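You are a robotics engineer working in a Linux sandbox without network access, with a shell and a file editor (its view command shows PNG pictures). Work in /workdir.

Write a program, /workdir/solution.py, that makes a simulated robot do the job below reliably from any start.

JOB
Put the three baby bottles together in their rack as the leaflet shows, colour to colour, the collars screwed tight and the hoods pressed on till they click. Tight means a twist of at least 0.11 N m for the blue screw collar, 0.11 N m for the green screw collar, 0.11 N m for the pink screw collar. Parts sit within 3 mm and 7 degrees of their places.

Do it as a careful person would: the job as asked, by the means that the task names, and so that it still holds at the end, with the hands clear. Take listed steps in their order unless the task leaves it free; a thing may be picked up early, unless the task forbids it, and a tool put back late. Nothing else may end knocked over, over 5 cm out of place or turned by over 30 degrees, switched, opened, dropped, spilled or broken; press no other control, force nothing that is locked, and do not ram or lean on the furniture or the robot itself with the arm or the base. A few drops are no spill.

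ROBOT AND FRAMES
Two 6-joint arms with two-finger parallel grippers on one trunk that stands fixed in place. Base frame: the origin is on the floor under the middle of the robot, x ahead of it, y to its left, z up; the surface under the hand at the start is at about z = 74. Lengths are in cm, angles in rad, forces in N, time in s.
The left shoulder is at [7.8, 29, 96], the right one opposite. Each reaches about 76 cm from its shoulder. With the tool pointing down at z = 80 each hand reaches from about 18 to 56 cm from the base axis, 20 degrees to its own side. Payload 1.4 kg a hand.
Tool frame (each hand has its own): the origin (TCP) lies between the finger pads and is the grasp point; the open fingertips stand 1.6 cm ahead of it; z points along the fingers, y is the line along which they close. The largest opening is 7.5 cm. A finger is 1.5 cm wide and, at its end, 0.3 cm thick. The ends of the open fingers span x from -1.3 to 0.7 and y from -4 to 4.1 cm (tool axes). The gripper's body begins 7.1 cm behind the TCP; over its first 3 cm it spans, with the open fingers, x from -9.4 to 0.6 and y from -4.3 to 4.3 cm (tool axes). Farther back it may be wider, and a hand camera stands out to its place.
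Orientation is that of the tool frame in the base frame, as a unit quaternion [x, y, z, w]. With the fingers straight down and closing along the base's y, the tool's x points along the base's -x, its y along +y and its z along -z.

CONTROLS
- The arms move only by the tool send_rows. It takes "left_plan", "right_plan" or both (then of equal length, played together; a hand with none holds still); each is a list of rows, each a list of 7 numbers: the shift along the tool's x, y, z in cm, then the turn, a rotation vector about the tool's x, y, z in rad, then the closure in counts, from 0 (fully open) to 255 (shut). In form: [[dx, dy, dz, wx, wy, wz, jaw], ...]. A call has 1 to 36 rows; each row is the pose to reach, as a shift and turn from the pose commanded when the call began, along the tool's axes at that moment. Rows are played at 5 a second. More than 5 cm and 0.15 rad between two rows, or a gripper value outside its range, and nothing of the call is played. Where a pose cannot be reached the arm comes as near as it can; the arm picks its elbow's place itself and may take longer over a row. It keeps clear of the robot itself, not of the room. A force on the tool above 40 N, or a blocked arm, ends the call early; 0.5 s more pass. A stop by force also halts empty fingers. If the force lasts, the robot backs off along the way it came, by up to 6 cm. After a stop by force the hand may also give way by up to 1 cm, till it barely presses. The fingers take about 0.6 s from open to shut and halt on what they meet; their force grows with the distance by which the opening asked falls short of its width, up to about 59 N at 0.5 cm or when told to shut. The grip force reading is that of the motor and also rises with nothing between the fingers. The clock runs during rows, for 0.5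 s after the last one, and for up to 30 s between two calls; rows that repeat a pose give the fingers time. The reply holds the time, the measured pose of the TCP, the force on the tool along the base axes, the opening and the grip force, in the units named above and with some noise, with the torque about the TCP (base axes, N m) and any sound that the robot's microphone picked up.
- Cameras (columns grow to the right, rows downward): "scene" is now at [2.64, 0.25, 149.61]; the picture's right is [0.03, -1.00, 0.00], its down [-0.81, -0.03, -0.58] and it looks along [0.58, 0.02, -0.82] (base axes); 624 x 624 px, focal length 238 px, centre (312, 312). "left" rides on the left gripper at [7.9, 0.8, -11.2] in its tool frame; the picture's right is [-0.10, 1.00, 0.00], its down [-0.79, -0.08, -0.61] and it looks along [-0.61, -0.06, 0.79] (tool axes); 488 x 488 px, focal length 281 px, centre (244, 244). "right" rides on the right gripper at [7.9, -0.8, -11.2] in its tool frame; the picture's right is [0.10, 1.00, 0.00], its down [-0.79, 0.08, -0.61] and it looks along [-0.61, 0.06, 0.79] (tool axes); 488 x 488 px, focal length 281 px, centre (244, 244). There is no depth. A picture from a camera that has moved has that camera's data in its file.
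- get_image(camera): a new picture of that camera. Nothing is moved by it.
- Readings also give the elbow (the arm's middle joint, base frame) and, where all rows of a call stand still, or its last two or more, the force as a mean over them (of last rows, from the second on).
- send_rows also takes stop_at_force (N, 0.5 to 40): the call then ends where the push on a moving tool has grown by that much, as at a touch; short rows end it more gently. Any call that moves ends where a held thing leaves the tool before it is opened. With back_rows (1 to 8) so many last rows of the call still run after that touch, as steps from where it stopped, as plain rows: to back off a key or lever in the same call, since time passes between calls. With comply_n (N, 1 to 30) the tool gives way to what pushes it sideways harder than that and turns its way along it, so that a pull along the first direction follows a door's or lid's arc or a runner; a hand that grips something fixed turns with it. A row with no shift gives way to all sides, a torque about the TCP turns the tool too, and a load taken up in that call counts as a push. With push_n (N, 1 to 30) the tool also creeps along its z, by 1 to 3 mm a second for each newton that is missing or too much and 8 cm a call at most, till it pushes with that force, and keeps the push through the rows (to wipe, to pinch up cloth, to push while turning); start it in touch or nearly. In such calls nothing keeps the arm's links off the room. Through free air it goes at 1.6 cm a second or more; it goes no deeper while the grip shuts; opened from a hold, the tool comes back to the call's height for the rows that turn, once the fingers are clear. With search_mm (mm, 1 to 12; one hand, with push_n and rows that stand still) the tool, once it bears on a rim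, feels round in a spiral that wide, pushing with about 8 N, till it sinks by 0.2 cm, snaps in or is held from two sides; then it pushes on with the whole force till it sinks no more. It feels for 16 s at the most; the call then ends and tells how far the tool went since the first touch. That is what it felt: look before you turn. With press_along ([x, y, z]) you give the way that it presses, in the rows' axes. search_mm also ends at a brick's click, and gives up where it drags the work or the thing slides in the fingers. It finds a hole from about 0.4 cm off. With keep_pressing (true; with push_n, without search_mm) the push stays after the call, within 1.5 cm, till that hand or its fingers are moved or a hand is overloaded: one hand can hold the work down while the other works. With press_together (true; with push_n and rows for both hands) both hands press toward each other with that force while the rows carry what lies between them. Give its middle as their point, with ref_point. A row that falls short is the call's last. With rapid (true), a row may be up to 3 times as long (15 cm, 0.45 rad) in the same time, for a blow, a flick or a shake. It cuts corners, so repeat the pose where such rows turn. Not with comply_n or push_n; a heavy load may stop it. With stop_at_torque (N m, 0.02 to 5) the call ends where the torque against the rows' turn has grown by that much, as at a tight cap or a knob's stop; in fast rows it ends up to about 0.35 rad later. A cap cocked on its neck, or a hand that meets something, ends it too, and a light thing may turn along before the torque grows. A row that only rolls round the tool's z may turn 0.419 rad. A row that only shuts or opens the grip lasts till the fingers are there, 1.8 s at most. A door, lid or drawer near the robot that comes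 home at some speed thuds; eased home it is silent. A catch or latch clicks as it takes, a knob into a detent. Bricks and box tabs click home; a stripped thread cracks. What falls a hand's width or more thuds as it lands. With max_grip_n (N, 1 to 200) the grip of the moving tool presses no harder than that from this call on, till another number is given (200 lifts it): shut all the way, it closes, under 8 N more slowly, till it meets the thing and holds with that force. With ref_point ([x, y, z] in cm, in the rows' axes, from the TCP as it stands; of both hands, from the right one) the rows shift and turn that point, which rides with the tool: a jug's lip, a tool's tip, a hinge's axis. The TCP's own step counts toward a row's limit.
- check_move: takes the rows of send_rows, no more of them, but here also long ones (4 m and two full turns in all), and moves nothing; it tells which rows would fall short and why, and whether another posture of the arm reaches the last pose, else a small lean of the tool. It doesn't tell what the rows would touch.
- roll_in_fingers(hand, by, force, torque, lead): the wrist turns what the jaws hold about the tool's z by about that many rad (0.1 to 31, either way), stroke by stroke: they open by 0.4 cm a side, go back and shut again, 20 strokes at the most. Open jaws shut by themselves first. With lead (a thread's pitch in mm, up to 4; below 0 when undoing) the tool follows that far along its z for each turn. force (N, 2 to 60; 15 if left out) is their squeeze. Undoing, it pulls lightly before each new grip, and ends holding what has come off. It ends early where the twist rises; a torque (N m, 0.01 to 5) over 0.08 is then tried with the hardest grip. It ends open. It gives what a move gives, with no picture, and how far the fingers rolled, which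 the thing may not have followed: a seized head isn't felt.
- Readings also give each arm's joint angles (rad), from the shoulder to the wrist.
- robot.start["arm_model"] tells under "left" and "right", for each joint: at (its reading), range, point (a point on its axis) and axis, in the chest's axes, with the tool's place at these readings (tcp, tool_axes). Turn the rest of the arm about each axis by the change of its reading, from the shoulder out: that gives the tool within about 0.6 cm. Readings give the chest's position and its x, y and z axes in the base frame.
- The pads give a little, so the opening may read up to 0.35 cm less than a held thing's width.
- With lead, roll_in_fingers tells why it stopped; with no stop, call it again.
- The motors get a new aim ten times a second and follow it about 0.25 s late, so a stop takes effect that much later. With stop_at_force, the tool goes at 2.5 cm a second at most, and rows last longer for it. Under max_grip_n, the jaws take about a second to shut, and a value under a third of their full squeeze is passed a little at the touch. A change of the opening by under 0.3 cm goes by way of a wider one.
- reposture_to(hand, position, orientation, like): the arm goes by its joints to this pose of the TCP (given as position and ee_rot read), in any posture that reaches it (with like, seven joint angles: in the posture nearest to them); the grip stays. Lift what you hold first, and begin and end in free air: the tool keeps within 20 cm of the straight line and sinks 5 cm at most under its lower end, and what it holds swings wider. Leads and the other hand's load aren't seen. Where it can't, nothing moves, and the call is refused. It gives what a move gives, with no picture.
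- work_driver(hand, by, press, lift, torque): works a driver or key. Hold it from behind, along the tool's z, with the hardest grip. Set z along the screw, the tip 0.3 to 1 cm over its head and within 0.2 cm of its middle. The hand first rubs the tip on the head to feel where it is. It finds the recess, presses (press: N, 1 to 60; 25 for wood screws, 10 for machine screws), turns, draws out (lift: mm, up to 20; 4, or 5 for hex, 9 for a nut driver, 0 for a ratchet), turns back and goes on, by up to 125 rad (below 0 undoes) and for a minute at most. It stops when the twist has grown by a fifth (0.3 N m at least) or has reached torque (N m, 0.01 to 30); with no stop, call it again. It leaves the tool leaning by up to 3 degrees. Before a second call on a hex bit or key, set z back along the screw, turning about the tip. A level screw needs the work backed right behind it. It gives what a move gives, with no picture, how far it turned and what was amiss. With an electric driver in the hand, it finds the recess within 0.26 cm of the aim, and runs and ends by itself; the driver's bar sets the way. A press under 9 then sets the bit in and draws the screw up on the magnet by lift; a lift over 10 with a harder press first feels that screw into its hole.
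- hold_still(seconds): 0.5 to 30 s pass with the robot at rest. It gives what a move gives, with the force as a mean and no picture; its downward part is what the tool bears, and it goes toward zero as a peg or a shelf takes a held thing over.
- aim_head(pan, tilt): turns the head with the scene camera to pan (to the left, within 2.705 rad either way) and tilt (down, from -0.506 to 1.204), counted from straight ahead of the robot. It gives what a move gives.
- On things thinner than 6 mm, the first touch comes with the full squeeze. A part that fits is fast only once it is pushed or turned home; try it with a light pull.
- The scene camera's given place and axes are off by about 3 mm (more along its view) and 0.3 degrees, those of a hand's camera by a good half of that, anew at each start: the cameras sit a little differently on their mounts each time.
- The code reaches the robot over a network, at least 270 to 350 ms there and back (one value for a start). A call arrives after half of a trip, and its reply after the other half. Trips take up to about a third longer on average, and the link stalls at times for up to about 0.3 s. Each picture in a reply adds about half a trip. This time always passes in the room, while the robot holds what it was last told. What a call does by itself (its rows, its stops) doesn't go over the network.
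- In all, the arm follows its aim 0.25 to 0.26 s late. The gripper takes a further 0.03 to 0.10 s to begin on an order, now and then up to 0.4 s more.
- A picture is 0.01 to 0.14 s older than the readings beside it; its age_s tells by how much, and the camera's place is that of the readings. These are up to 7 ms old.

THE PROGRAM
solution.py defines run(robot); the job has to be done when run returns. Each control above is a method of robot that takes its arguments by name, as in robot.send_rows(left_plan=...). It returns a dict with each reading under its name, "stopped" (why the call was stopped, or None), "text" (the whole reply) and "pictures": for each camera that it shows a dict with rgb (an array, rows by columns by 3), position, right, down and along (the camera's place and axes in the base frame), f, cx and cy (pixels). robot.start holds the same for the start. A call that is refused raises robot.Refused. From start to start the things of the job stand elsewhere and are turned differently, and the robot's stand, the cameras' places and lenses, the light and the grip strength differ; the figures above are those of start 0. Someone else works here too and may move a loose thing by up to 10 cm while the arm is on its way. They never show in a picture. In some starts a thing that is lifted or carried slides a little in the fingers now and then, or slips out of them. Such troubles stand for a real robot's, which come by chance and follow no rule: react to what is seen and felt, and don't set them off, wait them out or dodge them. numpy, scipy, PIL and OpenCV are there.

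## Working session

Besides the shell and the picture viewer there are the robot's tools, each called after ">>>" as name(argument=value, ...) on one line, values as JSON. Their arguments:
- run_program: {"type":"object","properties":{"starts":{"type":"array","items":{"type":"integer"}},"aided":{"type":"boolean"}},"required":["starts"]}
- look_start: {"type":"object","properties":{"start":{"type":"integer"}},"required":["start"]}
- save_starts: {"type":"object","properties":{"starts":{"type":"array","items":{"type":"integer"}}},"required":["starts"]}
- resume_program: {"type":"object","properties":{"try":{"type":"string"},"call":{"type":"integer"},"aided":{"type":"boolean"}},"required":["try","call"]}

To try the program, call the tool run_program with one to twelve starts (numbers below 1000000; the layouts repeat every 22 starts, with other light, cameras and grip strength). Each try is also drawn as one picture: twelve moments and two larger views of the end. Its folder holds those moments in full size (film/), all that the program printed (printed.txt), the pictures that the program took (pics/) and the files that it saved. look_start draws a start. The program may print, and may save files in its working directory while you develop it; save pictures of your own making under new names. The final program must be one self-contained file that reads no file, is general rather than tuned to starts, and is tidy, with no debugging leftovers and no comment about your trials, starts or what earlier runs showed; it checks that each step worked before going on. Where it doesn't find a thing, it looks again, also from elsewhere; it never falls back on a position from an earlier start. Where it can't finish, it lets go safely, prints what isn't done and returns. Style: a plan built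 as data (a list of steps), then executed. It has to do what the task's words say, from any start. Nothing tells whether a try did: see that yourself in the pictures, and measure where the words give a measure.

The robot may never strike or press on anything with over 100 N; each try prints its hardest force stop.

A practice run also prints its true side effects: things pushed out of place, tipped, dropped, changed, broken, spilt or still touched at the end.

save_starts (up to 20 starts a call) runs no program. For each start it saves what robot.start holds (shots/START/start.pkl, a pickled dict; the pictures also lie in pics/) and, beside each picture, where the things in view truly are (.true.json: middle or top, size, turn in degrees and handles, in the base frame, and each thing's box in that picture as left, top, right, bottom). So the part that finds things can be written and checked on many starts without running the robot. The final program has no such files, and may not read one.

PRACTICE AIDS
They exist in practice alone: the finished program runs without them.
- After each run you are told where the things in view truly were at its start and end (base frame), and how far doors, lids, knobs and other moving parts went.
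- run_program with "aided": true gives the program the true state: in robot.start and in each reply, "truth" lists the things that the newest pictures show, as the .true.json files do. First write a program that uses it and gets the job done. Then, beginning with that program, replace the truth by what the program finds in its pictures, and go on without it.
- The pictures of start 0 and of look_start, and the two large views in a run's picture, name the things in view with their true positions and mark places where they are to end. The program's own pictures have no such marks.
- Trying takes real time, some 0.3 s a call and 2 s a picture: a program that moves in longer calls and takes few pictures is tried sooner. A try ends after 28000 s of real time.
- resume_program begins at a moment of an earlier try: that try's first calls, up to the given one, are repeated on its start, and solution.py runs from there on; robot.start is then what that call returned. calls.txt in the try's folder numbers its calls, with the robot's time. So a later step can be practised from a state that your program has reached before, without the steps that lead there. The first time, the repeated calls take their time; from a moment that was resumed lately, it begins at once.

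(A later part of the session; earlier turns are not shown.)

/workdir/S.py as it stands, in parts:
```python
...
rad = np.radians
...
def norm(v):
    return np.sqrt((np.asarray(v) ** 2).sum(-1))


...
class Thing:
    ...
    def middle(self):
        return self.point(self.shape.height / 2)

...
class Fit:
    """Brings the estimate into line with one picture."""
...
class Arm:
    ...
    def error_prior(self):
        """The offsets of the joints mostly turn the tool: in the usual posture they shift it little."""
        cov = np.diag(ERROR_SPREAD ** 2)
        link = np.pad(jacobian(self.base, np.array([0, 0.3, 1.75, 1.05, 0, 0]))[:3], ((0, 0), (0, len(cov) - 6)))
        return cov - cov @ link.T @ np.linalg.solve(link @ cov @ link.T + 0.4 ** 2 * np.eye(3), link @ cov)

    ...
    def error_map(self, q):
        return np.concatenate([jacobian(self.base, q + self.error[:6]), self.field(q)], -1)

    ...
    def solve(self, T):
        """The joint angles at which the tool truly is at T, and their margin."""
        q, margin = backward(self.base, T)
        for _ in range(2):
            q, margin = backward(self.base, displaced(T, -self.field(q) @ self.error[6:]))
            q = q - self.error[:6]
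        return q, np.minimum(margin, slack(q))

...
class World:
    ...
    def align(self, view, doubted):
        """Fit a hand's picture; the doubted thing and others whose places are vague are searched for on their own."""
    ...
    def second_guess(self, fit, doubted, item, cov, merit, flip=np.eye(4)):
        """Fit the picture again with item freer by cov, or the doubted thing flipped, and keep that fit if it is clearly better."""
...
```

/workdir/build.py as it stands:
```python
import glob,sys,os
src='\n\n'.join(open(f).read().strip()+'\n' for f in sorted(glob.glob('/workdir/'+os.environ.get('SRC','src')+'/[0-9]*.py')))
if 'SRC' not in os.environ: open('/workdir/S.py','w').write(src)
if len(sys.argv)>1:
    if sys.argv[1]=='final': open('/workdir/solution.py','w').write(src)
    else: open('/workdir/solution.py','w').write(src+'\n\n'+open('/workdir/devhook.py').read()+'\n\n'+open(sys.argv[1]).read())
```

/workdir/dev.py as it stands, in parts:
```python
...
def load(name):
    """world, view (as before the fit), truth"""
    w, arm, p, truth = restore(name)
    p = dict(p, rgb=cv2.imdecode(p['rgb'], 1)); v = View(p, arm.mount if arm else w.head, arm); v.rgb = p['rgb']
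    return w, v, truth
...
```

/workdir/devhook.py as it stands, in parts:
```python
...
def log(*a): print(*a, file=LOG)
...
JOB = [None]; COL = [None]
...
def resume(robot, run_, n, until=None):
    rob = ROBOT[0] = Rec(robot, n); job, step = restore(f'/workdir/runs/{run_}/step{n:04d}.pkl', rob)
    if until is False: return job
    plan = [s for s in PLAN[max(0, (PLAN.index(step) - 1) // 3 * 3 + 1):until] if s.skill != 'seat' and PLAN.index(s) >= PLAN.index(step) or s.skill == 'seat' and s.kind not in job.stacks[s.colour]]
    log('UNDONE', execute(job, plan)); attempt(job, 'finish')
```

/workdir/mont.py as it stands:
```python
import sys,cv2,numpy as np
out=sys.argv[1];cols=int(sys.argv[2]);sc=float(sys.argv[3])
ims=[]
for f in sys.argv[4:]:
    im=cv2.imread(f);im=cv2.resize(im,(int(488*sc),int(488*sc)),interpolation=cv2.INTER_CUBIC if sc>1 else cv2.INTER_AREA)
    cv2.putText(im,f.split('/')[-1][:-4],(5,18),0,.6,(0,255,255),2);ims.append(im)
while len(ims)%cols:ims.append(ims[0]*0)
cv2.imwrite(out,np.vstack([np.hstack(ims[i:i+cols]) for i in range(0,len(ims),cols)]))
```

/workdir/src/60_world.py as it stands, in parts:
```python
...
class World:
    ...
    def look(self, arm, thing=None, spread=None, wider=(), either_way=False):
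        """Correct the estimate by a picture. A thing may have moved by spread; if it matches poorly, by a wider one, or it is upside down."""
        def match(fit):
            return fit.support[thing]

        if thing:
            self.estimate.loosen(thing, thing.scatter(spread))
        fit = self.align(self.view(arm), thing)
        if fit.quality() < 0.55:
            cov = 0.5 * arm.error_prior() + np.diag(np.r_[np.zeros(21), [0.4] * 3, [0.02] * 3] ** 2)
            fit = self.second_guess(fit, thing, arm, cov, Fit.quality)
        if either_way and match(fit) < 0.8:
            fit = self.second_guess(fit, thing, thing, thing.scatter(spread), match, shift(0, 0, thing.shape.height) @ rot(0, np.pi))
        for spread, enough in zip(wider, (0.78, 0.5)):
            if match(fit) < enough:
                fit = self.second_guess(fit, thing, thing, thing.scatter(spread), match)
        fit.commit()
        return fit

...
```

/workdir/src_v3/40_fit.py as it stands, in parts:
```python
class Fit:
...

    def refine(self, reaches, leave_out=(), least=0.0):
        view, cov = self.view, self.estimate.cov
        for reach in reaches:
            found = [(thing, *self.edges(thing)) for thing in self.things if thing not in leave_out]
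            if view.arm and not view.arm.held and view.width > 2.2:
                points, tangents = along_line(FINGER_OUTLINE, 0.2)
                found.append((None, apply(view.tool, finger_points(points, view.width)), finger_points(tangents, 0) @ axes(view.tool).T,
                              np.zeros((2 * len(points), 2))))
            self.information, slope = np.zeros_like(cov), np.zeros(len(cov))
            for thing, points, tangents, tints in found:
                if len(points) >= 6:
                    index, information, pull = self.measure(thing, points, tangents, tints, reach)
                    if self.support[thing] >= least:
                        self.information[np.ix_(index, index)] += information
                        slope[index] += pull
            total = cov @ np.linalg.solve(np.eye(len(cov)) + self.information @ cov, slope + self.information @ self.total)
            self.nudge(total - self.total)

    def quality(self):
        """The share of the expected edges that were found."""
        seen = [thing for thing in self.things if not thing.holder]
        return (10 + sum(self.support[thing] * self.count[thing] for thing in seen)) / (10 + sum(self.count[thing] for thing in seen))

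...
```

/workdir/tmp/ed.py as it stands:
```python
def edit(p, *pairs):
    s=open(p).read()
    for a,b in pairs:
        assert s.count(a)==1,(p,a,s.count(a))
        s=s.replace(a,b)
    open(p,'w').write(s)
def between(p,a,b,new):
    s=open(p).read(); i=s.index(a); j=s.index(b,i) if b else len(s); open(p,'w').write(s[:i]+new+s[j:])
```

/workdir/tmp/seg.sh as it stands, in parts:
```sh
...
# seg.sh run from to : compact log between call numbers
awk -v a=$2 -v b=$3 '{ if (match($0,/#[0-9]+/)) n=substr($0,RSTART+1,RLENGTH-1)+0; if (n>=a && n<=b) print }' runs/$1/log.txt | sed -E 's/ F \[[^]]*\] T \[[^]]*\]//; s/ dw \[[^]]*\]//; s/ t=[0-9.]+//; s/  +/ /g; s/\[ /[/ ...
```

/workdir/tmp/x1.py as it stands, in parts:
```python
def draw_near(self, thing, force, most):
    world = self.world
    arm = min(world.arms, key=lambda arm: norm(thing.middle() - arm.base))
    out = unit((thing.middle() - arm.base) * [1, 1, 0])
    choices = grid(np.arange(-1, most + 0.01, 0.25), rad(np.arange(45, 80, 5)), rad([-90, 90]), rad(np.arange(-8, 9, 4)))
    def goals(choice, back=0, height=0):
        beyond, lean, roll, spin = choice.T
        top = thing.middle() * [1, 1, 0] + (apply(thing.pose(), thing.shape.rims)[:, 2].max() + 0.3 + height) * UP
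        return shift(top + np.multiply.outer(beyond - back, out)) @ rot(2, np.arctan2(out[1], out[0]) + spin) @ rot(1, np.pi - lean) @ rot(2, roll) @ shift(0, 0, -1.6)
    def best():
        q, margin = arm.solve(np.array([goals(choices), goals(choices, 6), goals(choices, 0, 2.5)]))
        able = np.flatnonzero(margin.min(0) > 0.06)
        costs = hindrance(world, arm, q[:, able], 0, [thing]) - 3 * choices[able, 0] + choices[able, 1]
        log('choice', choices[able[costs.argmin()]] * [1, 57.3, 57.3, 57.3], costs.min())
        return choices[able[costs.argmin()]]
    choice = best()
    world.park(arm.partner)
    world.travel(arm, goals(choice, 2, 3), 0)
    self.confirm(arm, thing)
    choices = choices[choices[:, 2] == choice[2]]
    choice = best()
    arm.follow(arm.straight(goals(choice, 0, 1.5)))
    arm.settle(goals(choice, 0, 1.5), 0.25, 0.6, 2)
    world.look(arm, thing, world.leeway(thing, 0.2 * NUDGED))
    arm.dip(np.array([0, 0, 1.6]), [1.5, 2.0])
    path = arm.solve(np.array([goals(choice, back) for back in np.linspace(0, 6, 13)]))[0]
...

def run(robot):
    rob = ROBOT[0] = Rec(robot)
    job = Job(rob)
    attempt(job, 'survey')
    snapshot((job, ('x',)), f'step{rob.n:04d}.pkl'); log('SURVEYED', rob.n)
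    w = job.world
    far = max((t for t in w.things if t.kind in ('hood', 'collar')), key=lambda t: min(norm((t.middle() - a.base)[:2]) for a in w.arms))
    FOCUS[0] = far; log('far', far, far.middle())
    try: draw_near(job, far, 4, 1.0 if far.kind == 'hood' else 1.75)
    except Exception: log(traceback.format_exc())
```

```bash
cd /workdir && for d in runs/035_*; do echo == $d; sed -n '/SURVEYED/,$p' $d/log.txt | sed -E 's/ T \[[^]]*\]//; s/ dw \[[^]]*\]//; s/ t=[0-9.]+//; s/  +/ /g' | cut -c1-220 | head -34; done
```

```text
== runs/035_start18
SURVEYED 27
far green hood [ 80.88 -20.54 76.4 ]
choice [ 1. 65. 90.01 -8. ] -1.8655359862036858
 #28 r 19r at [ 78.09 -21.01 81.81] miss [-0.35 -0.36 -0.95] dq [-4 1 17 4 3 2] F [ 2. -0.1 2.2] w 0.0
 #29 LOOK q=0.98 n=89 r dp [-0.09 -0.04 -0.3 ] green hood:[0.22 0.05 0. ]/0d s0.98n89 ERR [0.4 0.31 0. ] t0/0
 seek green hood r2 -> 0.75 [ 81.1 -20.49 76.4 ] t0
choice [ 1. 65. 90.01 -8. ] -1.8655359862036858
 #30 r 5r at [ 80.54 -20.41 81.14] miss [-0.11 -0.07 -0.12] dq [ -1 -16 40 -27 0 -6] F [-14.5 -1.1 4.2] w 0.0
 #31 LOOK q=0.55 n=88 r dp [-0.02 0.01 -0.03] green hood:[0. 0. 0.]/0d s0.50n88 ERR [0.4 0.31 0. ] t0/0
Traceback (most recent call last):
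 File "solution.py", line 2193, in run
 try: draw_near(job, far, 4, 1.0 if far.kind == 'hood' else 1.75)
 ~~~~~~~~~^^^^^^^^^^^^^^^^^^^^^^^^^^^^^^^^^^^^^^^^^^^^^^^^^^
 File "solution.py", line 2169, in draw_near
 arm.dip(np.array([0, 0, 1.6]), [1.5, 2.0])
 ~~~~~~~^^^^^^^^^^^^^^^^^^^^^^^^^^^^^^^^^^^
 File "solution.py", line 2102, in g
 if before: before(*a)
 ~~~~~~^^^^
 File "solution.py", line 2114, in <lambda>
 wrap(Arm, 'dip', before=lambda a, p, d: log(' DIP', np.array(d), 'offset', JOB[0].offset_now(a.held)), after=lambda r, a, p, d: log(' dipped', JOB[0].offset_now(a.held)))
 ^^^^^^^^^^^^^^^^^
AttributeError: 'NoneType' object has no attribute 'offset_now'

== runs/035_start2
SURVEYED 27
far green hood [ 79.1 -35.25 76.4 ]
choice [ 1. 55. 90.01 -8. ] -2.040068911403119
 #28 r 20r at [ 76.37 -35.23 81.98] miss [-0.44 -0.33 -1.01] dq [ -6 1 28 -15 -1 -1] F [ 2.8 -0.3 2.1] w 0.0
 #29 LOOK q=0.97 n=119 r dp [-0.12 -0.1 -0.25] green hood:[0.31 0.08 0. ]/0d s0.98n86 ERR [ 0.41 -0.16 0. ] t0/0
 seek green hood r2 -> 0.76 [ 79.41 -35.16 76.4 ] t0
choice [ 1. 55. 90.01 -8. ] -2.040068911403119
 #30 r 5r at [ 79.47 -35.16 82.5 ] miss [ 0.34 -0.2 1. ] dq [ -2 1 -25 1 0 0] F [-3.5 -0.3 2.3] w 0.0
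 #31 r 2r at [ 79.39 -35.04 82.42] miss [ 0.26 -0.07 0.92] dq [ 0 -15 10 -15 4 -3] F [0. 0.5 3.4] w 0.0
 #32 r 2r at [ 78.89 -34.9 80.97] miss [-0.24 0.07 -0.54] dq [ 0 1 7 8 -2 -1] F [-6.9 0.9 3.4] w 0.0
 second guess arm 0.32 -> kept
 #33 LOOK q=0.32 n=82 r dp [0. 0. 0.] green hood:[0. 0. 0.]/0d s0.23n82 ERR [ 0.41 -0.16 0. ] t0/0
Traceback (most recent call last):
 File "solution.py", line 2193, in run
 try: draw_near(job, far, 4, 1.0 if far.kind == 'hood' else 1.75)
 ~~~~~~~~~^^^^^^^^^^^^^^^^^^^^^^^^^^^^^^^^^^^^^^^^^^^^^^^^^^
 File "solution.py", line 2169, in draw_near
 arm.dip(np.array([0, 0, 1.6]), [1.5, 2.0])
 ~~~~~~~^^^^^^^^^^^^^^^^^^^^^^^^^^^^^^^^^^^
 File "solution.py", line 2102, in g
 if before: before(*a)
 ~~~~~~^^^^
 File "solution.py", line 2114, in <lambda>
 wrap(Arm, 'dip', before=lambda a, p, d: log(' DIP', np.array(d), 'offset', JOB[0].offset_now(a.held)), after=lambda r, a, p, d: log(' dipped', JOB[0].offset_now(a.held)))
 ^^^^^^^^^^^^^^^^^
AttributeError: 'NoneType' object has no attribute 'offset_now'

== runs/035_start5
SURVEYED 27
far green hood [ 75.17 -54.17 76.4 ]
choice [ 1. 60. 90.01 -8. ] -1.9528024488034024
 #28 r 21r at [ 72.56 -53.73 82.23] miss [-0.43 -0.52 -0.64] dq [-9 4 7 3 1 0] F [ 0.2 -0.2 2.6] w 0.0
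 #29 LOOK q=0.96 n=92 r dp [-0.06 -0.19 0.41] green hood:[ 0.1 0.36 -0. ]/0d s0.96n92 ERR [ 0.87 0.29 -0. ] t0/0
 seek green hood r2 -> 0.77 [ 75.27 -53.81 76.4 ] t0
choice [ 1. 55. 90.01 -8. ] -2.040068911403119
 #30 r 5r at [ 74.62 -53.49 79.87] miss [-0.42 0.06 -1.63] dq [-2 22 -2 9 -1 -1] F [ 1.6 -1.2 -0.5] w 0.0
 #31 r 2r at [ 74.98 -53.55 81.61] miss [-0.04 -0. 0.14] dq [ 0 -18 34 -19 3 -1] F [ 4.9 -2.1 -3.9] w 0.0
 second guess arm 0.37 -> kept
 #32 LOOK q=0.37 n=94 r dp [0. 0. 0.] green hood:[0. 0. 0.]/0d s0.30n94 ERR [ 0.87 0.29 -0. ] t0/0
Traceback (most recent call last):
 File "solution.py", line 2193, in run
 try: draw_near(job, far, 4, 1.0 if far.kind == 'hood' else 1.75)
 ~~~~~~~~~^^^^^^^^^^^^^^^^^^^^^^^^^^^^^^^^^^^^^^^^^^^^^^^^^^
 File "solution.py", line 2169, in draw_near
 arm.dip(np.array([0, 0, 1.6]), [1.5, 2.0])
 ~~~~~~~^^^^^^^^^^^^^^^^^^^^^^^^^^^^^^^^^^^
 File "solution.py", line 2102, in g
 if before: before(*a)
 ~~~~~~^^^^
 File "solution.py", line 2114, in <lambda>
 wrap(Arm, 'dip', before=lambda a, p, d: log(' DIP', np.array(d), 'offset', JOB[0].offset_now(a.held)), after=lambda r, a, p, d: log(' dipped', JOB[0].offset_now(a.held)))
 ^^^^^^^^^^^^^^^^^
AttributeError: 'NoneType' object has no attribute 'offset_now'

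== runs/035_start7
SURVEYED 27
far green collar [ 79.23 -44.79 75.28]
choice [ 1.75 70.01 -90.01 4. ] -4.028269523603969
 #28 r 18r at [ 77.2 -45.03 79.82] miss [-0.3 -0.49 -0.58] dq [-6 5 2 7 5 7] F [-12. 1.5 4. ] w 0.02
 #29 LOOK q=0.93 n=158 r dp [-0.12 -0.17 -0.31] green collar:[0.2 0.23 0. ]/0d s0.92n158 ERR [ 0.73 0.54 -0.02] t0/0
 seek green collar r2 -> 0.65 [ 79.43 -44.56 75.28] t0
choice [ 1.75 70.01 -90.01 8. ] -4.028269523603969
 #30 r 5r at [ 79.63 -44.69 78.8 ] miss [-0.01 0.13 -0.1 ] dq [ 2 0 -1 6 1 4] F [-11.1 1.9 4.2] w 0.02
 second guess arm 0.39 -> kept
 #31 LOOK q=0.39 n=189 r dp [-0.02 0. -0.01] green collar:[ 0.01 -0. 0. ]/0d s0.36n189 ERR [ 0.74 0.54 -0.02] t0/0
Traceback (most recent call last):
 File "solution.py", line 2193, in run
 try: draw_near(job, far, 4, 1.0 if far.kind == 'hood' else 1.75)
 ~~~~~~~~~^^^^^^^^^^^^^^^^^^^^^^^^^^^^^^^^^^^^^^^^^^^^^^^^^^
 File "solution.py", line 2169, in draw_near
 arm.dip(np.array([0, 0, 1.6]), [1.5, 2.0])
 ~~~~~~~^^^^^^^^^^^^^^^^^^^^^^^^^^^^^^^^^^^
 File "solution.py", line 2102, in g
 if before: before(*a)
 ~~~~~~^^^^
 File "solution.py", line 2114, in <lambda>
 wrap(Arm, 'dip', before=lambda a, p, d: log(' DIP', np.array(d), 'offset', JOB[0].offset_now(a.held)), after=lambda r, a, p, d: log(' dipped', JOB[0].offset_now(a.held)))
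 ^^^^^^^^^^^^^^^^^
AttributeError: 'NoneType' object has no attribute 'offset_now'
```

```bash
cd /workdir && python3 mont.py tmp/m.png 4 0.42 runs/035_start18/snap/0029.jpg runs/035_start2/snap/0029.jpg runs/035_start5/snap/0029.jpg runs/035_start7/snap/0029.jpg runs/035_start18/snap/0031.jpg runs/035_start2/snap/0033.jpg runs/035_start5/snap/0032.jpg runs/035_start7/snap/0031.jpg
```

```text
(no output)
```

View /workdir/tmp/m.png

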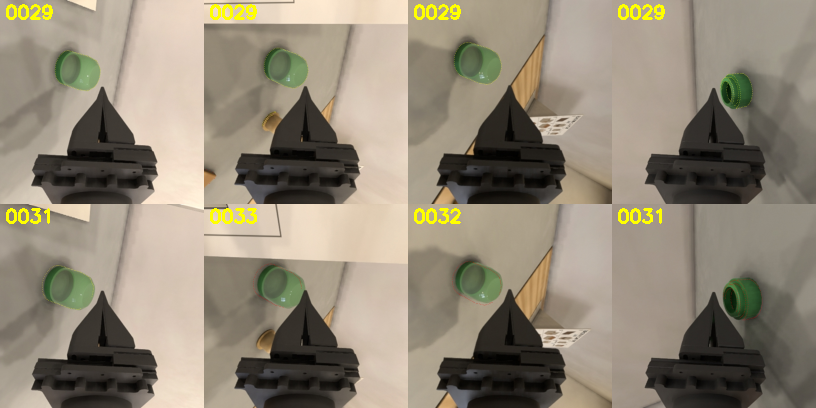

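```bash
cd /workdir && python3 - <<'E'
import cv2,numpy as np
fs=['035_start18/snap/0031','035_start2/snap/0033','035_start5/snap/0032','035_start7/snap/0031']
ims=[cv2.imread(f'runs/{f}.jpg')[200:600,150:750] for f in fs]
cv2.imwrite('tmp/m.png',np.vstack([np.hstack(ims[:2]),np.hstack(ims[2:])]))
E
```

```text
(no output)
```

View /workdir/tmp/m.png

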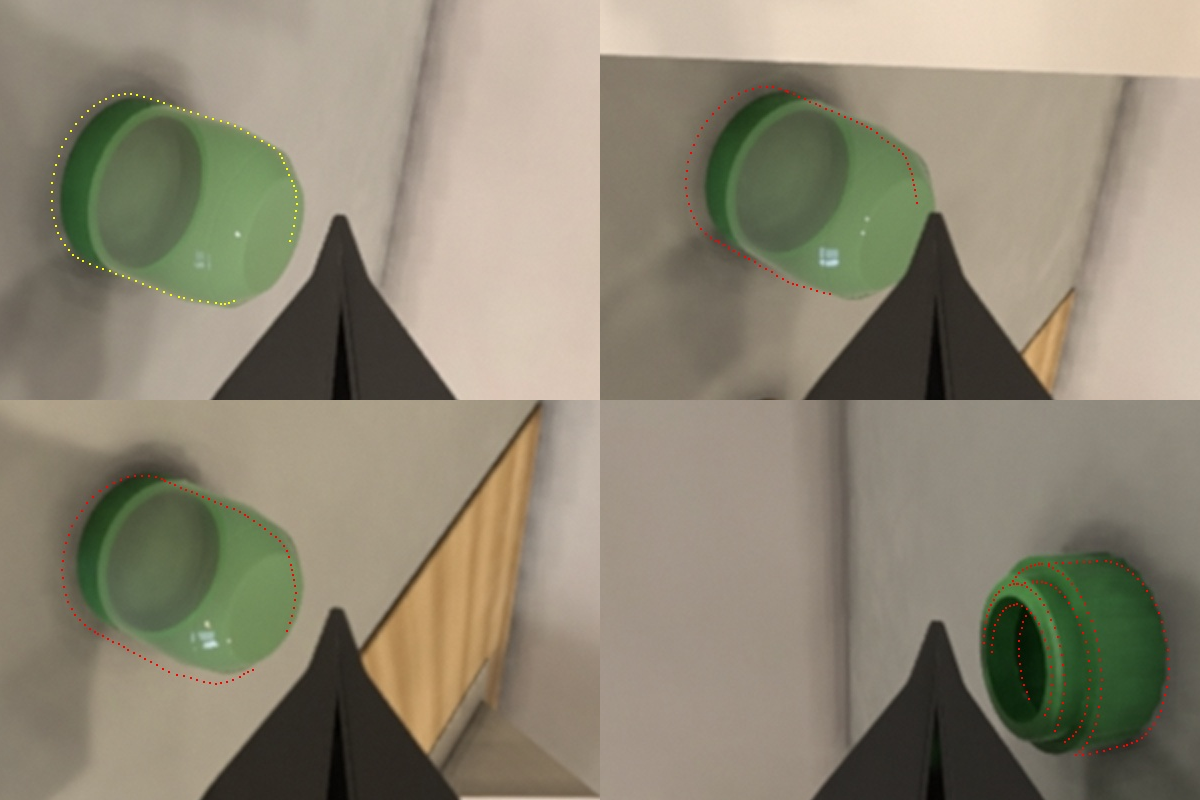

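```bash
cd /workdir && cat replay.py tmp/replay.py 2>/dev/null | head -40; cat tmp/ed.py; cp -r src src_v4; python3 - <<'E'
import sys; sys.path.insert(0,'tmp')
from ed import *
edit('src/40_fit.py',
('''    def refine(self, reaches, leave_out=(), least=0.0):
        view, cov = self.view, self.estimate.cov
''','''    def refine(self, reaches, leave_out=(), least=0.0):
        """Pull the edges onto the picture's; with things left out, what the others do not tell stays as it was found."""
        view, cov, start = self.view, self.estimate.cov, self.total * bool(leave_out)
'''),
('''            total = cov @ np.linalg.solve(np.eye(len(cov)) + self.information @ cov, slope + self.information @ self.total)
''','''            total = start + cov @ np.linalg.solve(np.eye(len(cov)) + self.information @ cov, slope + self.information @ (self.total - start))
'''))
E
python3 build.py; cat > tmp/re1.py <<'E'
from dev import *
for f,kind,col,sp in [('035_start18/snap/0031','hood','green',.2),('035_start2/snap/0033','hood','green',.2),('035_start5/snap/0032','hood','green',.2),('035_start7/snap/0031','collar','green',.2),('034_start24/snap/1071','hood','green',.2),('034_start22/snap/0065','bottle','green',1)]:
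    w,v,T=load(f'/workdir/runs/{f}.pkl')
    t=[t for t in w.things if t.kind==kind and t.colour==col][0]
    fit=w.align(v,t)
    d=v.arm.error_map(v.q)@fit.total[w.estimate.blocks[v.arm]]
    print(f,'q %.2f s %.2f'%(fit.quality(),fit.support[t]),d[:3],np.degrees(d[3:]),fit.total[w.estimate.blocks[t]][:3])
E
cd tmp; python3 re1.py
```

```text
from dev import *
class Stub:
    def __init__(s):
        s.start={'text':''}
        for h,y in(('left',14),('right',-14)):s.start.update({h+'_position':[30,y,99],h+'_ee_rot':[0,1,0,0],h+'_grip_width':7.5,h+'_wrist_force':[0,0,0],h+'_wrist_torque':[0,0,0]})
    def get_image(s,camera):return {'pictures':{camera:s.pic}}
def feed(w,d):
    G=d['G'];w.robot.pic=dict(rgb=cv2.imdecode(d['png'],1),position=G[:3,3],right=G[:3,0],down=G[:3,1],along=G[:3,2],f=d['f'],cx=d['c'][0],cy=d['c'][1])
    if d['cam']=='scene':return None
    a=w.arms[d['cam']=='right'];a.q=d['q'];a.width=d['width'];return a
def draw(v,rgb,things,sc=2,arrows=False,hide=None):
    im=cv2.resize(np.ascontiguousarray(rgb[...,::-1]),None,fx=sc,fy=sc,interpolation=cv2.INTER_CUBIC)
    for t in things:
        P,T,C=v.outline(t,things if hide is None else hide)
        if not len(P):continue
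        px,n=v.normals(apply(t.pose(),P),T@axes(t.pose()).T)
        for p,k,c in zip((px+.5)*sc,n,C):
            if arrows and c.any():cv2.line(im,tuple(p.astype(int)),tuple((p+6*k).astype(int)),(0,0,255))
            a,b=p.astype(int);im[b:b+2,a:a+2]=(0,255,255) if c.any() else (255,255,0)
    return im
def edit(p, *pairs):
    s=open(p).read()
    for a,b in pairs:
        assert s.count(a)==1,(p,a,s.count(a))
        s=s.replace(a,b)
    open(p,'w').write(s)
def between(p,a,b,new):
    s=open(p).read(); i=s.index(a); j=s.index(b,i) if b else len(s); open(p,'w').write(s[:i]+new+s[j:])
035_start18/snap/0031 q 0.57 s 0.52 [-0.03  0.04 -0.09] [-0.01 -0.02 -0.04] [-0.01 -0.    0.  ]
035_start2/snap/0033 q 0.55 s 0.49 [-0.1   0.04 -0.06] [ 0.   -0.02 -0.04] [ 0.05 -0.02 -0.  ]
035_start5/snap/0032 q 0.40 s 0.34 [-0.06  0.    0.03] [ 0.03 -0.03  0.01] [ 0.09  0.   -0.  ]
035_start7/snap/0031 q 0.41 s 0.38 [-0.02  0.   -0.02] [-0.05 -0.06 -0.  ] [ 0.01 -0.    0.  ]
034_start24/snap/1071 q 0.64 s 0.60 [ 0.01 -0.02 -0.14] [ 0.03 -0.1   0.06] [-0.03  0.01  0.  ]
034_start22/snap/0065 q 0.82 s 0.80 [0.22 0.22 0.62] [ 0.09 -0.34  0.08] [-0.23 -0.16 -0.  ]
```

```bash
cd /workdir && cat >> tmp/re1.py <<'E'
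    arm=v.arm
    cov = 0.5 * arm.error_prior() + np.diag(np.r_[np.zeros(21), [0.4] * 3, [0.02] * 3] ** 2)
    fit=w.second_guess(fit,t,arm,cov,Fit.quality)
    d=v.arm.error_map(v.q)@fit.total[w.estimate.blocks[v.arm]]
    print('      2nd q %.2f s %.2f'%(fit.quality(),fit.support[t]),d[:3],np.degrees(d[3:]),fit.total[w.estimate.blocks[t]][:3], 'q',arm.q, 'lead',(arm.command-arm.reading)*1e3)
E
cd tmp; python3 re1.py
```

```text
035_start18/snap/0031 q 0.57 s 0.52 [-0.03  0.04 -0.09] [-0.01 -0.02 -0.04] [-0.01 -0.    0.  ]
      2nd q 0.98 s 0.98 [-0.05  0.06 -0.25] [ 0.3   0.49 -0.07] [ 0.  0. -0.] q [ 0.08  1.54  0.5  -0.03  0.08  1.56] lead [  6.77  47.62 -59.26  43.78  12.4   -7.73]
035_start2/snap/0033 q 0.55 s 0.49 [-0.1   0.04 -0.06] [ 0.   -0.02 -0.04] [ 0.05 -0.02 -0.  ]
      2nd q 0.97 s 0.96 [-0.19  0.07 -0.48] [ 0.32  0.48 -0.09] [ 0.01 -0.   -0.  ] q [-0.1   1.51  0.42  0.29  0.08  1.67] lead [  0.51  39.45 -10.98  17.05 -12.57   1.76]
035_start5/snap/0032 q 0.40 s 0.34 [-0.06  0.    0.03] [ 0.03 -0.03  0.01] [ 0.09  0.   -0.  ]
      2nd q 0.96 s 0.96 [-0.4   0.18  0.09] [ 0.45  0.01 -0.11] [ 0.04 -0.03 -0.  ] q [-0.36  1.48  0.46  0.28  0.11  1.66] lead [  0.26 -20.59 -37.37   2.1  -14.87   1.04]
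035_start7/snap/0031 q 0.41 s 0.38 [-0.02  0.   -0.02] [-0.05 -0.06 -0.  ] [ 0.01 -0.    0.  ]
      2nd q 0.91 s 0.91 [-0.05  0.2  -0.12] [-0.11  0.19  0.11] [ 0. -0.  0.] q [-0.16  1.61  0.52 -0.18 -0.08 -1.53] lead [ -7.73  31.67 -19.05  12.24 -13.15 -17.22]
034_start24/snap/1071 q 0.64 s 0.60 [ 0.01 -0.02 -0.14] [ 0.03 -0.1   0.06] [-0.03  0.01  0.  ]
      2nd q 1.00 s 1.00 [-0.28 -0.05 -0.19] [ 0.28  0.42 -0.15] [ 0.02 -0.   -0.  ] q [-0.07  1.33  0.76  0.01  0.01  0.06] lead [  7.73  39.72 -41.01  24.31  13.82 -17.89]
034_start22/snap/0065 q 0.82 s 0.80 [0.22 0.22 0.62] [ 0.09 -0.34  0.08] [-0.23 -0.16 -0.  ]
      2nd q 0.82 s 0.80 [0.22 0.22 0.62] [ 0.09 -0.34  0.08] [-0.23 -0.16 -0.  ] q [-0.01  0.91  1.31 -0.25 -0.06 -0.05] lead [  0.41  23.68  11.28 -21.84  -3.64 -16.18]
```

```bash
cd /workdir && python3 - <<'E'
import sys; sys.path.insert(0,'tmp')
from ed import *
edit('src/60_world.py',("if fit.quality() < 0.55:","if fit.quality() < 0.7:"))
edit('devhook.py',("before=lambda a, p, d: log('   DIP', np.array(d), 'offset', JOB[0].offset_now(a.held)), after=lambda r, a, p, d: log('   dipped', JOB[0].offset_now(a.held)))","before=lambda a, p, d: a.held and log('   DIP', np.array(d), 'offset', JOB[0].offset_now(a.held)), after=lambda r, a, p, d: a.held and log('   dipped', JOB[0].offset_now(a.held)))"))
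between('tmp/x1.py','def run(robot):',None,'''def run(robot):
    s = os.getcwd().split('start')[-1].split('_')[0]
    job = resume(robot, '035_start' + s, 27, False)
    w = job.world
    far = max((t for t in w.things if t.kind in ('hood', 'collar')), key=lambda t: min(norm((t.middle() - a.base)[:2]) for a in w.arms))
    FOCUS[0] = far; log('SURVEYED far', far, far.middle())
    try: draw_near(job, far, 4, 1.0 if far.kind == 'hood' else 1.75)
    except Exception: log(traceback.format_exc())
''')
E
python3 build.py tmp/x1.py
```

```text
(no output)
```

>>> resume_program(try="035_start18", call=27, aided=true)

```text
start 18: the program ran to its end; ended at 67 s after 16 calls; force stops 0; side effects: none; picture: runs/036_start18/film.png
truly, at the start (base frame, cm): blue baby bottle middle [46.1, 29.8, 79.7], turned -45.0 degrees; vent tube middle [35.2, 37.2, 76.1], turned 170.0 degrees; vent insert middle [37.9, -6.6, 74.9], turned -165.0 degrees; bottle teat middle [50.0, -50.1, 76.3], turned -82.0 degrees; green baby bottle middle [58.7, 28.8, 79.7], turned -1.0 degrees; vent tube middle [37.1, 21.5, 75.7], turned 20.0 degrees; vent insert middle [38.1, 3.0, 74.9], turned 180.0 degrees; bottle teat middle [55.8, -17.7, 77.1], turned -67.0 degrees; pink baby bottle middle [53.7, 57.4, 78.9], turned 4.0 degrees; vent tube middle [52.9, 20.2, 76.1], turned -173.0 degrees; vent insert middle [32.9, 5.1, 74.9], turned 16.0 degrees; bottle teat middle [35.5, -42.1, 76.7], turned -81.0 degrees; blue screw collar middle [48.4, -25.8, 76.1], turned 16.0 degrees; blue teat hood middle [50.2, -37.8, 77.2], turned -147.0 degrees; green screw collar middle [32.2, -27.7, 75.9], turned 156.0 degrees; green teat hood middle [80.7, -20.8, 76.4], turned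 12.0 degrees
truly, at the end (base frame, cm): blue baby bottle middle [46.1, 29.8, 79.7], turned -45.0 degrees; vent tube middle [35.2, 37.2, 76.1], turned 170.0 degrees; vent insert middle [37.9, -6.6, 74.9], turned -165.0 degrees; green baby bottle middle [58.7, 28.8, 79.7], turned -1.0 degrees; vent tube middle [37.1, 21.5, 75.7], turned 20.0 degrees; vent insert middle [38.1, 3.0, 74.9], turned 180.0 degrees; bottle teat middle [55.8, -17.7, 77.1], turned -67.0 degrees; pink baby bottle middle [53.7, 57.4, 78.9], turned 4.0 degrees; vent tube middle [52.9, 20.2, 76.1], turned -173.0 degrees; vent insert middle [32.9, 5.1, 74.9], turned 16.0 degrees; blue screw collar middle [48.4, -25.8, 76.1], turned 16.0 degrees; blue teat hood middle [50.2, -37.8, 77.2], turned -147.0 degrees; green screw collar middle [32.2, -27.7, 75.9], turned 156.0 degrees; green teat hood middle [80.3, -20.8, 76.4], turned 8.0 degrees; pink screw collar middle [57.9, -37.9, 76.1], turned 82.0 degrees; pink teat hood middle [39.0, -17.3, 77.2], turned 118.0 degrees
```

>>> resume_program(try="035_start7", call=27, aided=true)

```text
start 7: the program ran to its end; ended at 69 s after 16 calls; force stops 0; side effects: none; picture: runs/037_start7/film.png
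truly, at the start (base frame, cm): blue baby bottle middle [46.8, 35.3, 79.7], turned -40.0 degrees; vent tube middle [59.4, 14.8, 75.7], turned 12.0 degrees; vent insert middle [31.5, -1.2, 74.9], turned -134.0 degrees; bottle teat middle [38.2, -5.5, 76.3], turned -87.0 degrees; green baby bottle middle [71.6, 36.4, 76.5], turned -85.0 degrees; vent tube middle [34.0, 22.7, 75.7], turned 139.0 degrees; vent insert middle [62.3, 44.6, 74.9], turned 82.0 degrees; bottle teat middle [68.7, -56.6, 76.3], turned 19.0 degrees; pink baby bottle middle [52.4, 18.0, 79.7], turned 157.0 degrees; vent tube middle [37.3, 3.5, 75.3], turned 165.0 degrees; vent insert middle [43.9, 16.3, 75.7], turned -34.0 degrees; bottle teat middle [36.8, -12.7, 76.3], turned -11.0 degrees; blue screw collar middle [45.4, -45.8, 75.9], turned 6.0 degrees; blue teat hood middle [54.0, -24.8, 77.2], turned 153.0 degrees; green screw collar middle [78.7, -45.1, 75.3], turned -97.0 degrees; green teat hood middle [38.6, -30.2, 77.2], turned 151.0 degrees
truly, at the end (base frame, cm): blue baby bottle middle [46.8, 35.3, 79.7], turned -40.0 degrees; vent tube middle [59.4, 14.8, 75.7], turned 12.0 degrees; vent insert middle [31.5, -1.2, 74.9], turned -134.0 degrees; bottle teat middle [38.2, -5.5, 76.3], turned -87.0 degrees; green baby bottle middle [71.6, 36.4, 76.5], turned -85.0 degrees; vent tube middle [34.0, 22.7, 75.7], turned 139.0 degrees; vent insert middle [62.3, 44.6, 74.9], turned 82.0 degrees; pink baby bottle middle [52.4, 18.0, 79.7], turned 157.0 degrees; vent tube middle [37.3, 3.5, 75.3], turned 165.0 degrees; vent insert middle [43.9, 16.3, 75.7], turned -34.0 degrees; bottle teat middle [36.8, -12.7, 76.3], turned -11.0 degrees; blue screw collar middle [45.4, -45.8, 75.9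], turned 6.0 degrees; blue teat hood middle [54.0, -24.8, 77.2], turned 153.0 degrees; green screw collar middle [73.7, -44.2, 75.3], turned -94.0 degrees; green teat hood middle [38.6, -30.2, 77.2], turned 151.0 degrees; pink screw collar middle [34.5, -19.7, 75.8], turned -51.0 degrees
```

```bash
cd /workdir && for d in runs/03[67]_*; do echo == $d; sed -n '/SURVEYED/,$p' $d/log.txt | sed -E 's/ T \[[^]]*\]//; s/ dw \[[^]]*\]//; s/ t=[0-9.]+//; s/  +/ /g' | cut -c1-260 | head -34; done
```

```text
== runs/036_start18
SURVEYED far green hood [ 80.88 -20.54 76.4 ]
choice [ 1. 65. 90.01 -8. ] -1.8655359862036858
 #28 r 19r at [ 78.05 -21.04 81.62] miss [-0.39 -0.39 -1.14] dq [-4 4 17 4 2 6] F [0.2 0.8 2.1] w 0.0
 #29 LOOK q=0.97 n=89 r dp [-0.09 -0.03 -0.31] green hood:[0.23 0.03 0. ]/0d s0.97n89 ERR [0.41 0.29 0. ] t0/0
 seek green hood r2 -> 0.75 [ 81.11 -20.51 76.4 ] t0
choice [ 1. 65. 90.01 -8. ] -1.8655359862036858
 #30 r 5r at [ 80.55 -20.48 80.97] miss [-0.1 -0.11 -0.28] dq [ -2 -7 26 -19 -2 -5] F [-14.8 -2. 4.9] w 0.0
 second guess arm 0.52 -> 0.94 TAKEN
 #31 LOOK q=0.94 n=80 r dp [-0.05 0.04 -0.24] green hood:[ 0. 0. -0.]/0d s0.94n80 ERR [0.41 0.29 0. ] t0/0
 #32 r 2r at [ 80.29 -20.38 79.7 ] miss [0.09 0.09 0.43] dq [ 0 -7 7 -9 -3 2] F [-5.8 -0.8 4.3] w 0.0
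 #33 r 2r at [ 80.32 -20.38 79.67] miss [0.27 0.02 0.98] dq [ 0 -10 -3 -5 1 0] F [-9.3 -1. 5.6] w 0.0
pressed [1.6 0.4 3.8] [ 81.75 -20.39 78.99]
 #35 r 4r at [ 78.67 -20.6 79.54] miss [ 0.01 0.01 -0.22] dq [ 0 7 10 -35 -2 -9] F [14.7 1.2 -2.5] w 0.0
truth [('blue teat hood', [50.2, -37.8, 77.2], 0), ('green teat hood', [80.6, -20.8, 76.4], 0)] [ 80.14 -20.61 78.89]
 #37 r 4r at [ 75.26 -20.92 75.93] miss [-1.43 -0.06 -3.83] dq [ 1 35 20 28 -1 3] F [ 9.2 1.7 -4.7] w 0.0
truth [('blue teat hood', [50.2, -37.8, 77.2], 0), ('green teat hood', [80.3, -20.8, 76.4], 0)] [ 76.65 -20.95 75.13]
 #39 r 4r at [ 72.82 -21.26 74.86] miss [-1.88 -0.14 -4.9 ] dq [ 0 48 14 50 -1 -25] F [12. 2.1 -6.6] w 0.0
truth [('blue teat hood', [50.2, -37.8, 77.2], 0), ('green teat hood', [80.3, -20.8, 76.4], 0)] [ 74.18 -21.28 74.02]
 #42 r 5r at [ 72.8 -21.29 78.61] miss [-0.02 -0. -0.25] dq [ 0 6 2 -10 0 0] F [10.3 0.6 -5.8] w 0.0
 second guess arm 0.19 -> kept
 second guess FLIP green hood 0.04 -> kept
 #43 LOOK q=0.19 n=90 r dp [-0.14 0.03 0.02] green hood:[-0.06 0.01 -0. ]/0d s0.04n84 
 seek green hood r2 -> 0.75 [ 80.05 -20.38 76.4 ] t0
after [ 80.05 -20.38 76.4 ] [('blue teat hood', [50.2, -37.8, 77.2], 0), ('green teat hood', [80.3, -20.8, 76.4], 0)]
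== runs/037_start7
SURVEYED far green collar [ 79.23 -44.79 75.28]
choice [ 1.75 70.01 -90.01 4. ] -4.028269523603969
 #28 r 18r at [ 77.21 -45.03 79.85] miss [-0.29 -0.49 -0.55] dq [-5 5 1 7 8 9] F [-11.3 2.1 4. ] w 0.0
 #29 LOOK q=0.86 n=157 r dp [-0.13 -0.18 -0.38] green collar:[0.21 0.24 0. ]/0d s0.85n157 ERR [ 0.74 0.55 -0.02] t0/0
 seek green collar r2 -> 0.65 [ 79.44 -44.55 75.28] t0
choice [ 1.75 70.01 -90.01 8. ] -4.028269523603969
 #30 r 5r at [ 79.75 -44.65 79.1 ] miss [0.09 0.15 0.2 ] dq [ 2 -1 -3 1 1 -2] F [-11.1 2. 4.7] w 0.0
 second guess arm 0.63 -> 0.88 TAKEN
 #31 LOOK q=0.88 n=205 r dp [-0.02 0.22 -0.09] green collar:[-0.01 -0. 0. ]/0d s0.88n205 ERR [ 0.74 0.55 -0.02] t0/0
 #32 r 2r at [ 79.31 -44.4 77.46] miss [-0.08 -0.04 -0.09] dq [ 0 -5 13 -7 1 0] F [-5.6 1. 4. ] w 0.0
 #33 r 2r at [ 79.29 -44.4 77.44] miss [ 0.19 -0.03 0.79] dq [ 0 -13 6 -7 0 0] F [-4.2 0.5 5.4] w 0.0
pressed [-2. 0.8 5.4] [ 80.75 -44.52 76.88]
 #35 r 4r at [ 77.71 -44.13 77.12] miss [ 0.02 0.28 -0.29] dq [ 2 10 5 -29 -7 10] F [13.9 -1.2 -3.1] w 0.0
truth [('blue screw collar', [45.4, -45.8, 75.9], 15), ('green screw collar', [77.6, -44.8, 75.3], 0)] [ 79.22 -44.21 76.59]
 #37 r 4r at [ 75.78 -43.82 77.12] miss [ 0.05 0.2 -0.28] dq [ 1 13 -2 -24 -6 8] F [11.5 -2. -2.9] w 0.0
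truth [('blue screw collar', [45.4, -45.8, 75.9], 15), ('green screw collar', [75.7, -44.6, 75.3], 0)] [ 77.29 -43.9 76.6 ]
 #39 r 4r at [ 73.69 -43.49 77.11] miss [-0.08 0.14 -0.29] dq [ 1 11 8 -35 -5 6] F [10.3 -1.8 -2.7] w 0.0
truth [('blue screw collar', [45.4, -45.8, 75.9], 15), ('green screw collar', [73.8, -44.3, 75.3], 0)] [ 75.2 -43.57 76.59]
 #42 r 5r at [ 73.78 -43.46 80.99] miss [ 0.05 -0. -0.14] dq [ 0 6 -5 -2 0 0] F [ 9.3 -1.1 -5.3] w 0.0
 second guess arm 0.38 -> 0.90 TAKEN
 #43 LOOK q=0.90 n=231 r dp [-0.61 0.28 -0.07] green collar:[ 0.12 -0.05 -0. ]/0d s0.90n231 ERR [-0.02 0.79 -0.02] t0/0
 seek green collar r2 -> 0.67 [ 73.68 -43.41 75.28] t0
after [ 73.68 -43.41 75.28] [('blue screw collar', [45.4, -45.8, 75.9], 15), ('green screw collar', [73.7, -44.2, 75.3], 0)]
```

```bash
cd /workdir && python3 - <<'E'
import sys; sys.path.insert(0,'tmp')
from ed import *
edit('tmp/x1.py',("draw_near(job, far, 4, 1.0 if far.kind == 'hood' else 1.75)","draw_near(job, far, 3, 2.6)"),
("np.arange(-1, most + 0.01, 0.25), rad(np.arange(45, 80, 5))","np.arange(0.5, most + 0.01, 0.15), rad(np.arange(50, 82, 3))"),
("margin.min(0) > 0.06","margin.min(0) > 0.03"),
("- 3 * choices[able, 0] + choices[able, 1]","- 2 * choices[able, 0] + 3 * choices[able, 1]"),
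("goals(choice, 2, 3), 0)","goals(choice, 1, 3.5), 0)"))
E
python3 build.py tmp/x1.py
```

```text
(no output)
```

>>> resume_program(try="035_start18", call=27, aided=true)

```text
start 18: the program ran to its end; ended at 68 s after 16 calls; force stops 0; side effects: none; picture: runs/038_start18/film.png
truly, at the start (base frame, cm): blue baby bottle middle [46.1, 29.8, 79.7], turned -45.0 degrees; vent tube middle [35.2, 37.2, 76.1], turned 170.0 degrees; vent insert middle [37.9, -6.6, 74.9], turned -165.0 degrees; bottle teat middle [50.0, -50.1, 76.3], turned -82.0 degrees; green baby bottle middle [58.7, 28.8, 79.7], turned -1.0 degrees; vent tube middle [37.1, 21.5, 75.7], turned 20.0 degrees; vent insert middle [38.1, 3.0, 74.9], turned 180.0 degrees; bottle teat middle [55.8, -17.7, 77.1], turned -67.0 degrees; pink baby bottle middle [53.7, 57.4, 78.9], turned 4.0 degrees; vent tube middle [52.9, 20.2, 76.1], turned -173.0 degrees; vent insert middle [32.9, 5.1, 74.9], turned 16.0 degrees; bottle teat middle [35.5, -42.1, 76.7], turned -81.0 degrees; blue screw collar middle [48.4, -25.8, 76.1], turned 16.0 degrees; blue teat hood middle [50.2, -37.8, 77.2], turned -147.0 degrees; green screw collar middle [32.2, -27.7, 75.9], turned 156.0 degrees; green teat hood middle [80.7, -20.8, 76.4], turned 12.0 degrees
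truly, at the end (base frame, cm): blue baby bottle middle [46.1, 29.8, 79.7], turned -45.0 degrees; vent tube middle [35.2, 37.2, 76.1], turned 170.0 degrees; vent insert middle [37.9, -6.6, 74.9], turned -165.0 degrees; green baby bottle middle [58.7, 28.8, 79.7], turned -1.0 degrees; vent tube middle [37.1, 21.5, 75.7], turned 20.0 degrees; vent insert middle [38.1, 3.0, 74.9], turned 180.0 degrees; bottle teat middle [55.8, -17.7, 77.1], turned -67.0 degrees; pink baby bottle middle [53.7, 57.4, 78.9], turned 4.0 degrees; vent tube middle [52.9, 20.2, 76.1], turned -173.0 degrees; vent insert middle [32.9, 5.1, 74.9], turned 16.0 degrees; blue screw collar middle [48.4, -25.8, 76.1], turned 16.0 degrees; green screw collar middle [32.2, -27.7, 75.9], turned 156.0 degrees; green teat hood middle [79.8, -21.0, 76.4], turned 11.0 degrees; pink teat hood middle [39.0, -17.3, 77.2], turned 118.0 degrees; teat board middle [48.4, -27.7, 74.4], turned -90.0 degrees; leaflet middle [81.1, 8.3, 87.3], turned -97.0 degrees
```

>>> resume_program(try="035_start2", call=27, aided=true)

```text
start 2: the program ran to its end; ended at 69 s after 16 calls; force stops 0; side effects: none; picture: runs/039_start2/film.png
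truly, at the start (base frame, cm): blue baby bottle middle [33.5, 28.1, 79.7], turned -83.0 degrees; vent tube middle [40.3, 9.0, 75.3], turned -8.0 degrees; vent insert middle [38.2, -8.8, 74.9], turned 93.0 degrees; bottle teat middle [32.9, -1.2, 76.3], turned -36.0 degrees; green baby bottle middle [44.1, 22.9, 79.7], turned 26.0 degrees; vent tube middle [35.6, 37.3, 75.9], turned -81.0 degrees; vent insert middle [59.7, 48.9, 74.9], turned 147.0 degrees; bottle teat middle [36.8, -15.4, 76.3], turned 115.0 degrees; pink baby bottle middle [55.3, 36.5, 79.7], turned -159.0 degrees; vent tube middle [60.2, 27.5, 76.1], turned 23.0 degrees; vent insert middle [50.6, 20.3, 75.7], turned -75.0 degrees; bottle teat middle [74.4, -44.9, 76.3], turned -144.0 degrees; blue screw collar middle [49.5, -31.6, 76.1], turned 52.0 degrees; blue teat hood middle [47.7, -22.7, 77.2], turned -73.0 degrees; green screw collar middle [42.1, -30.2, 76.1], turned 2.0 degrees; green teat hood middle [79.0, -35.0, 76.4], turned 105.0 degrees
truly, at the end (base frame, cm): blue baby bottle middle [33.5, 28.1, 79.7], turned -83.0 degrees; vent tube middle [40.3, 9.0, 75.3], turned -8.0 degrees; vent insert middle [38.2, -8.8, 74.9], turned 93.0 degrees; bottle teat middle [32.9, -1.2, 76.3], turned -36.0 degrees; green baby bottle middle [44.1, 22.9, 79.7], turned 26.0 degrees; vent tube middle [35.6, 37.3, 75.9], turned -81.0 degrees; vent insert middle [59.7, 48.9, 74.9], turned 147.0 degrees; bottle teat middle [36.8, -15.4, 76.3], turned 115.0 degrees; pink baby bottle middle [55.3, 36.5, 79.7], turned -159.0 degrees; vent tube middle [60.2, 27.5, 76.1], turned 23.0 degrees; vent insert middle [50.6, 20.3, 75.7], turned -75.0 degrees; bottle teat middle [74.4, -44.9, 76.3], turned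 -144.0 degrees; blue screw collar middle [49.5, -31.6, 76.1], turned 52.0 degrees; blue teat hood middle [47.7, -22.7, 77.2], turned -73.0 degrees; green screw collar middle [42.1, -30.2, 76.1], turned 2.0 degrees; green teat hood middle [73.7, -34.5, 76.4], turned 105.0 degrees
```

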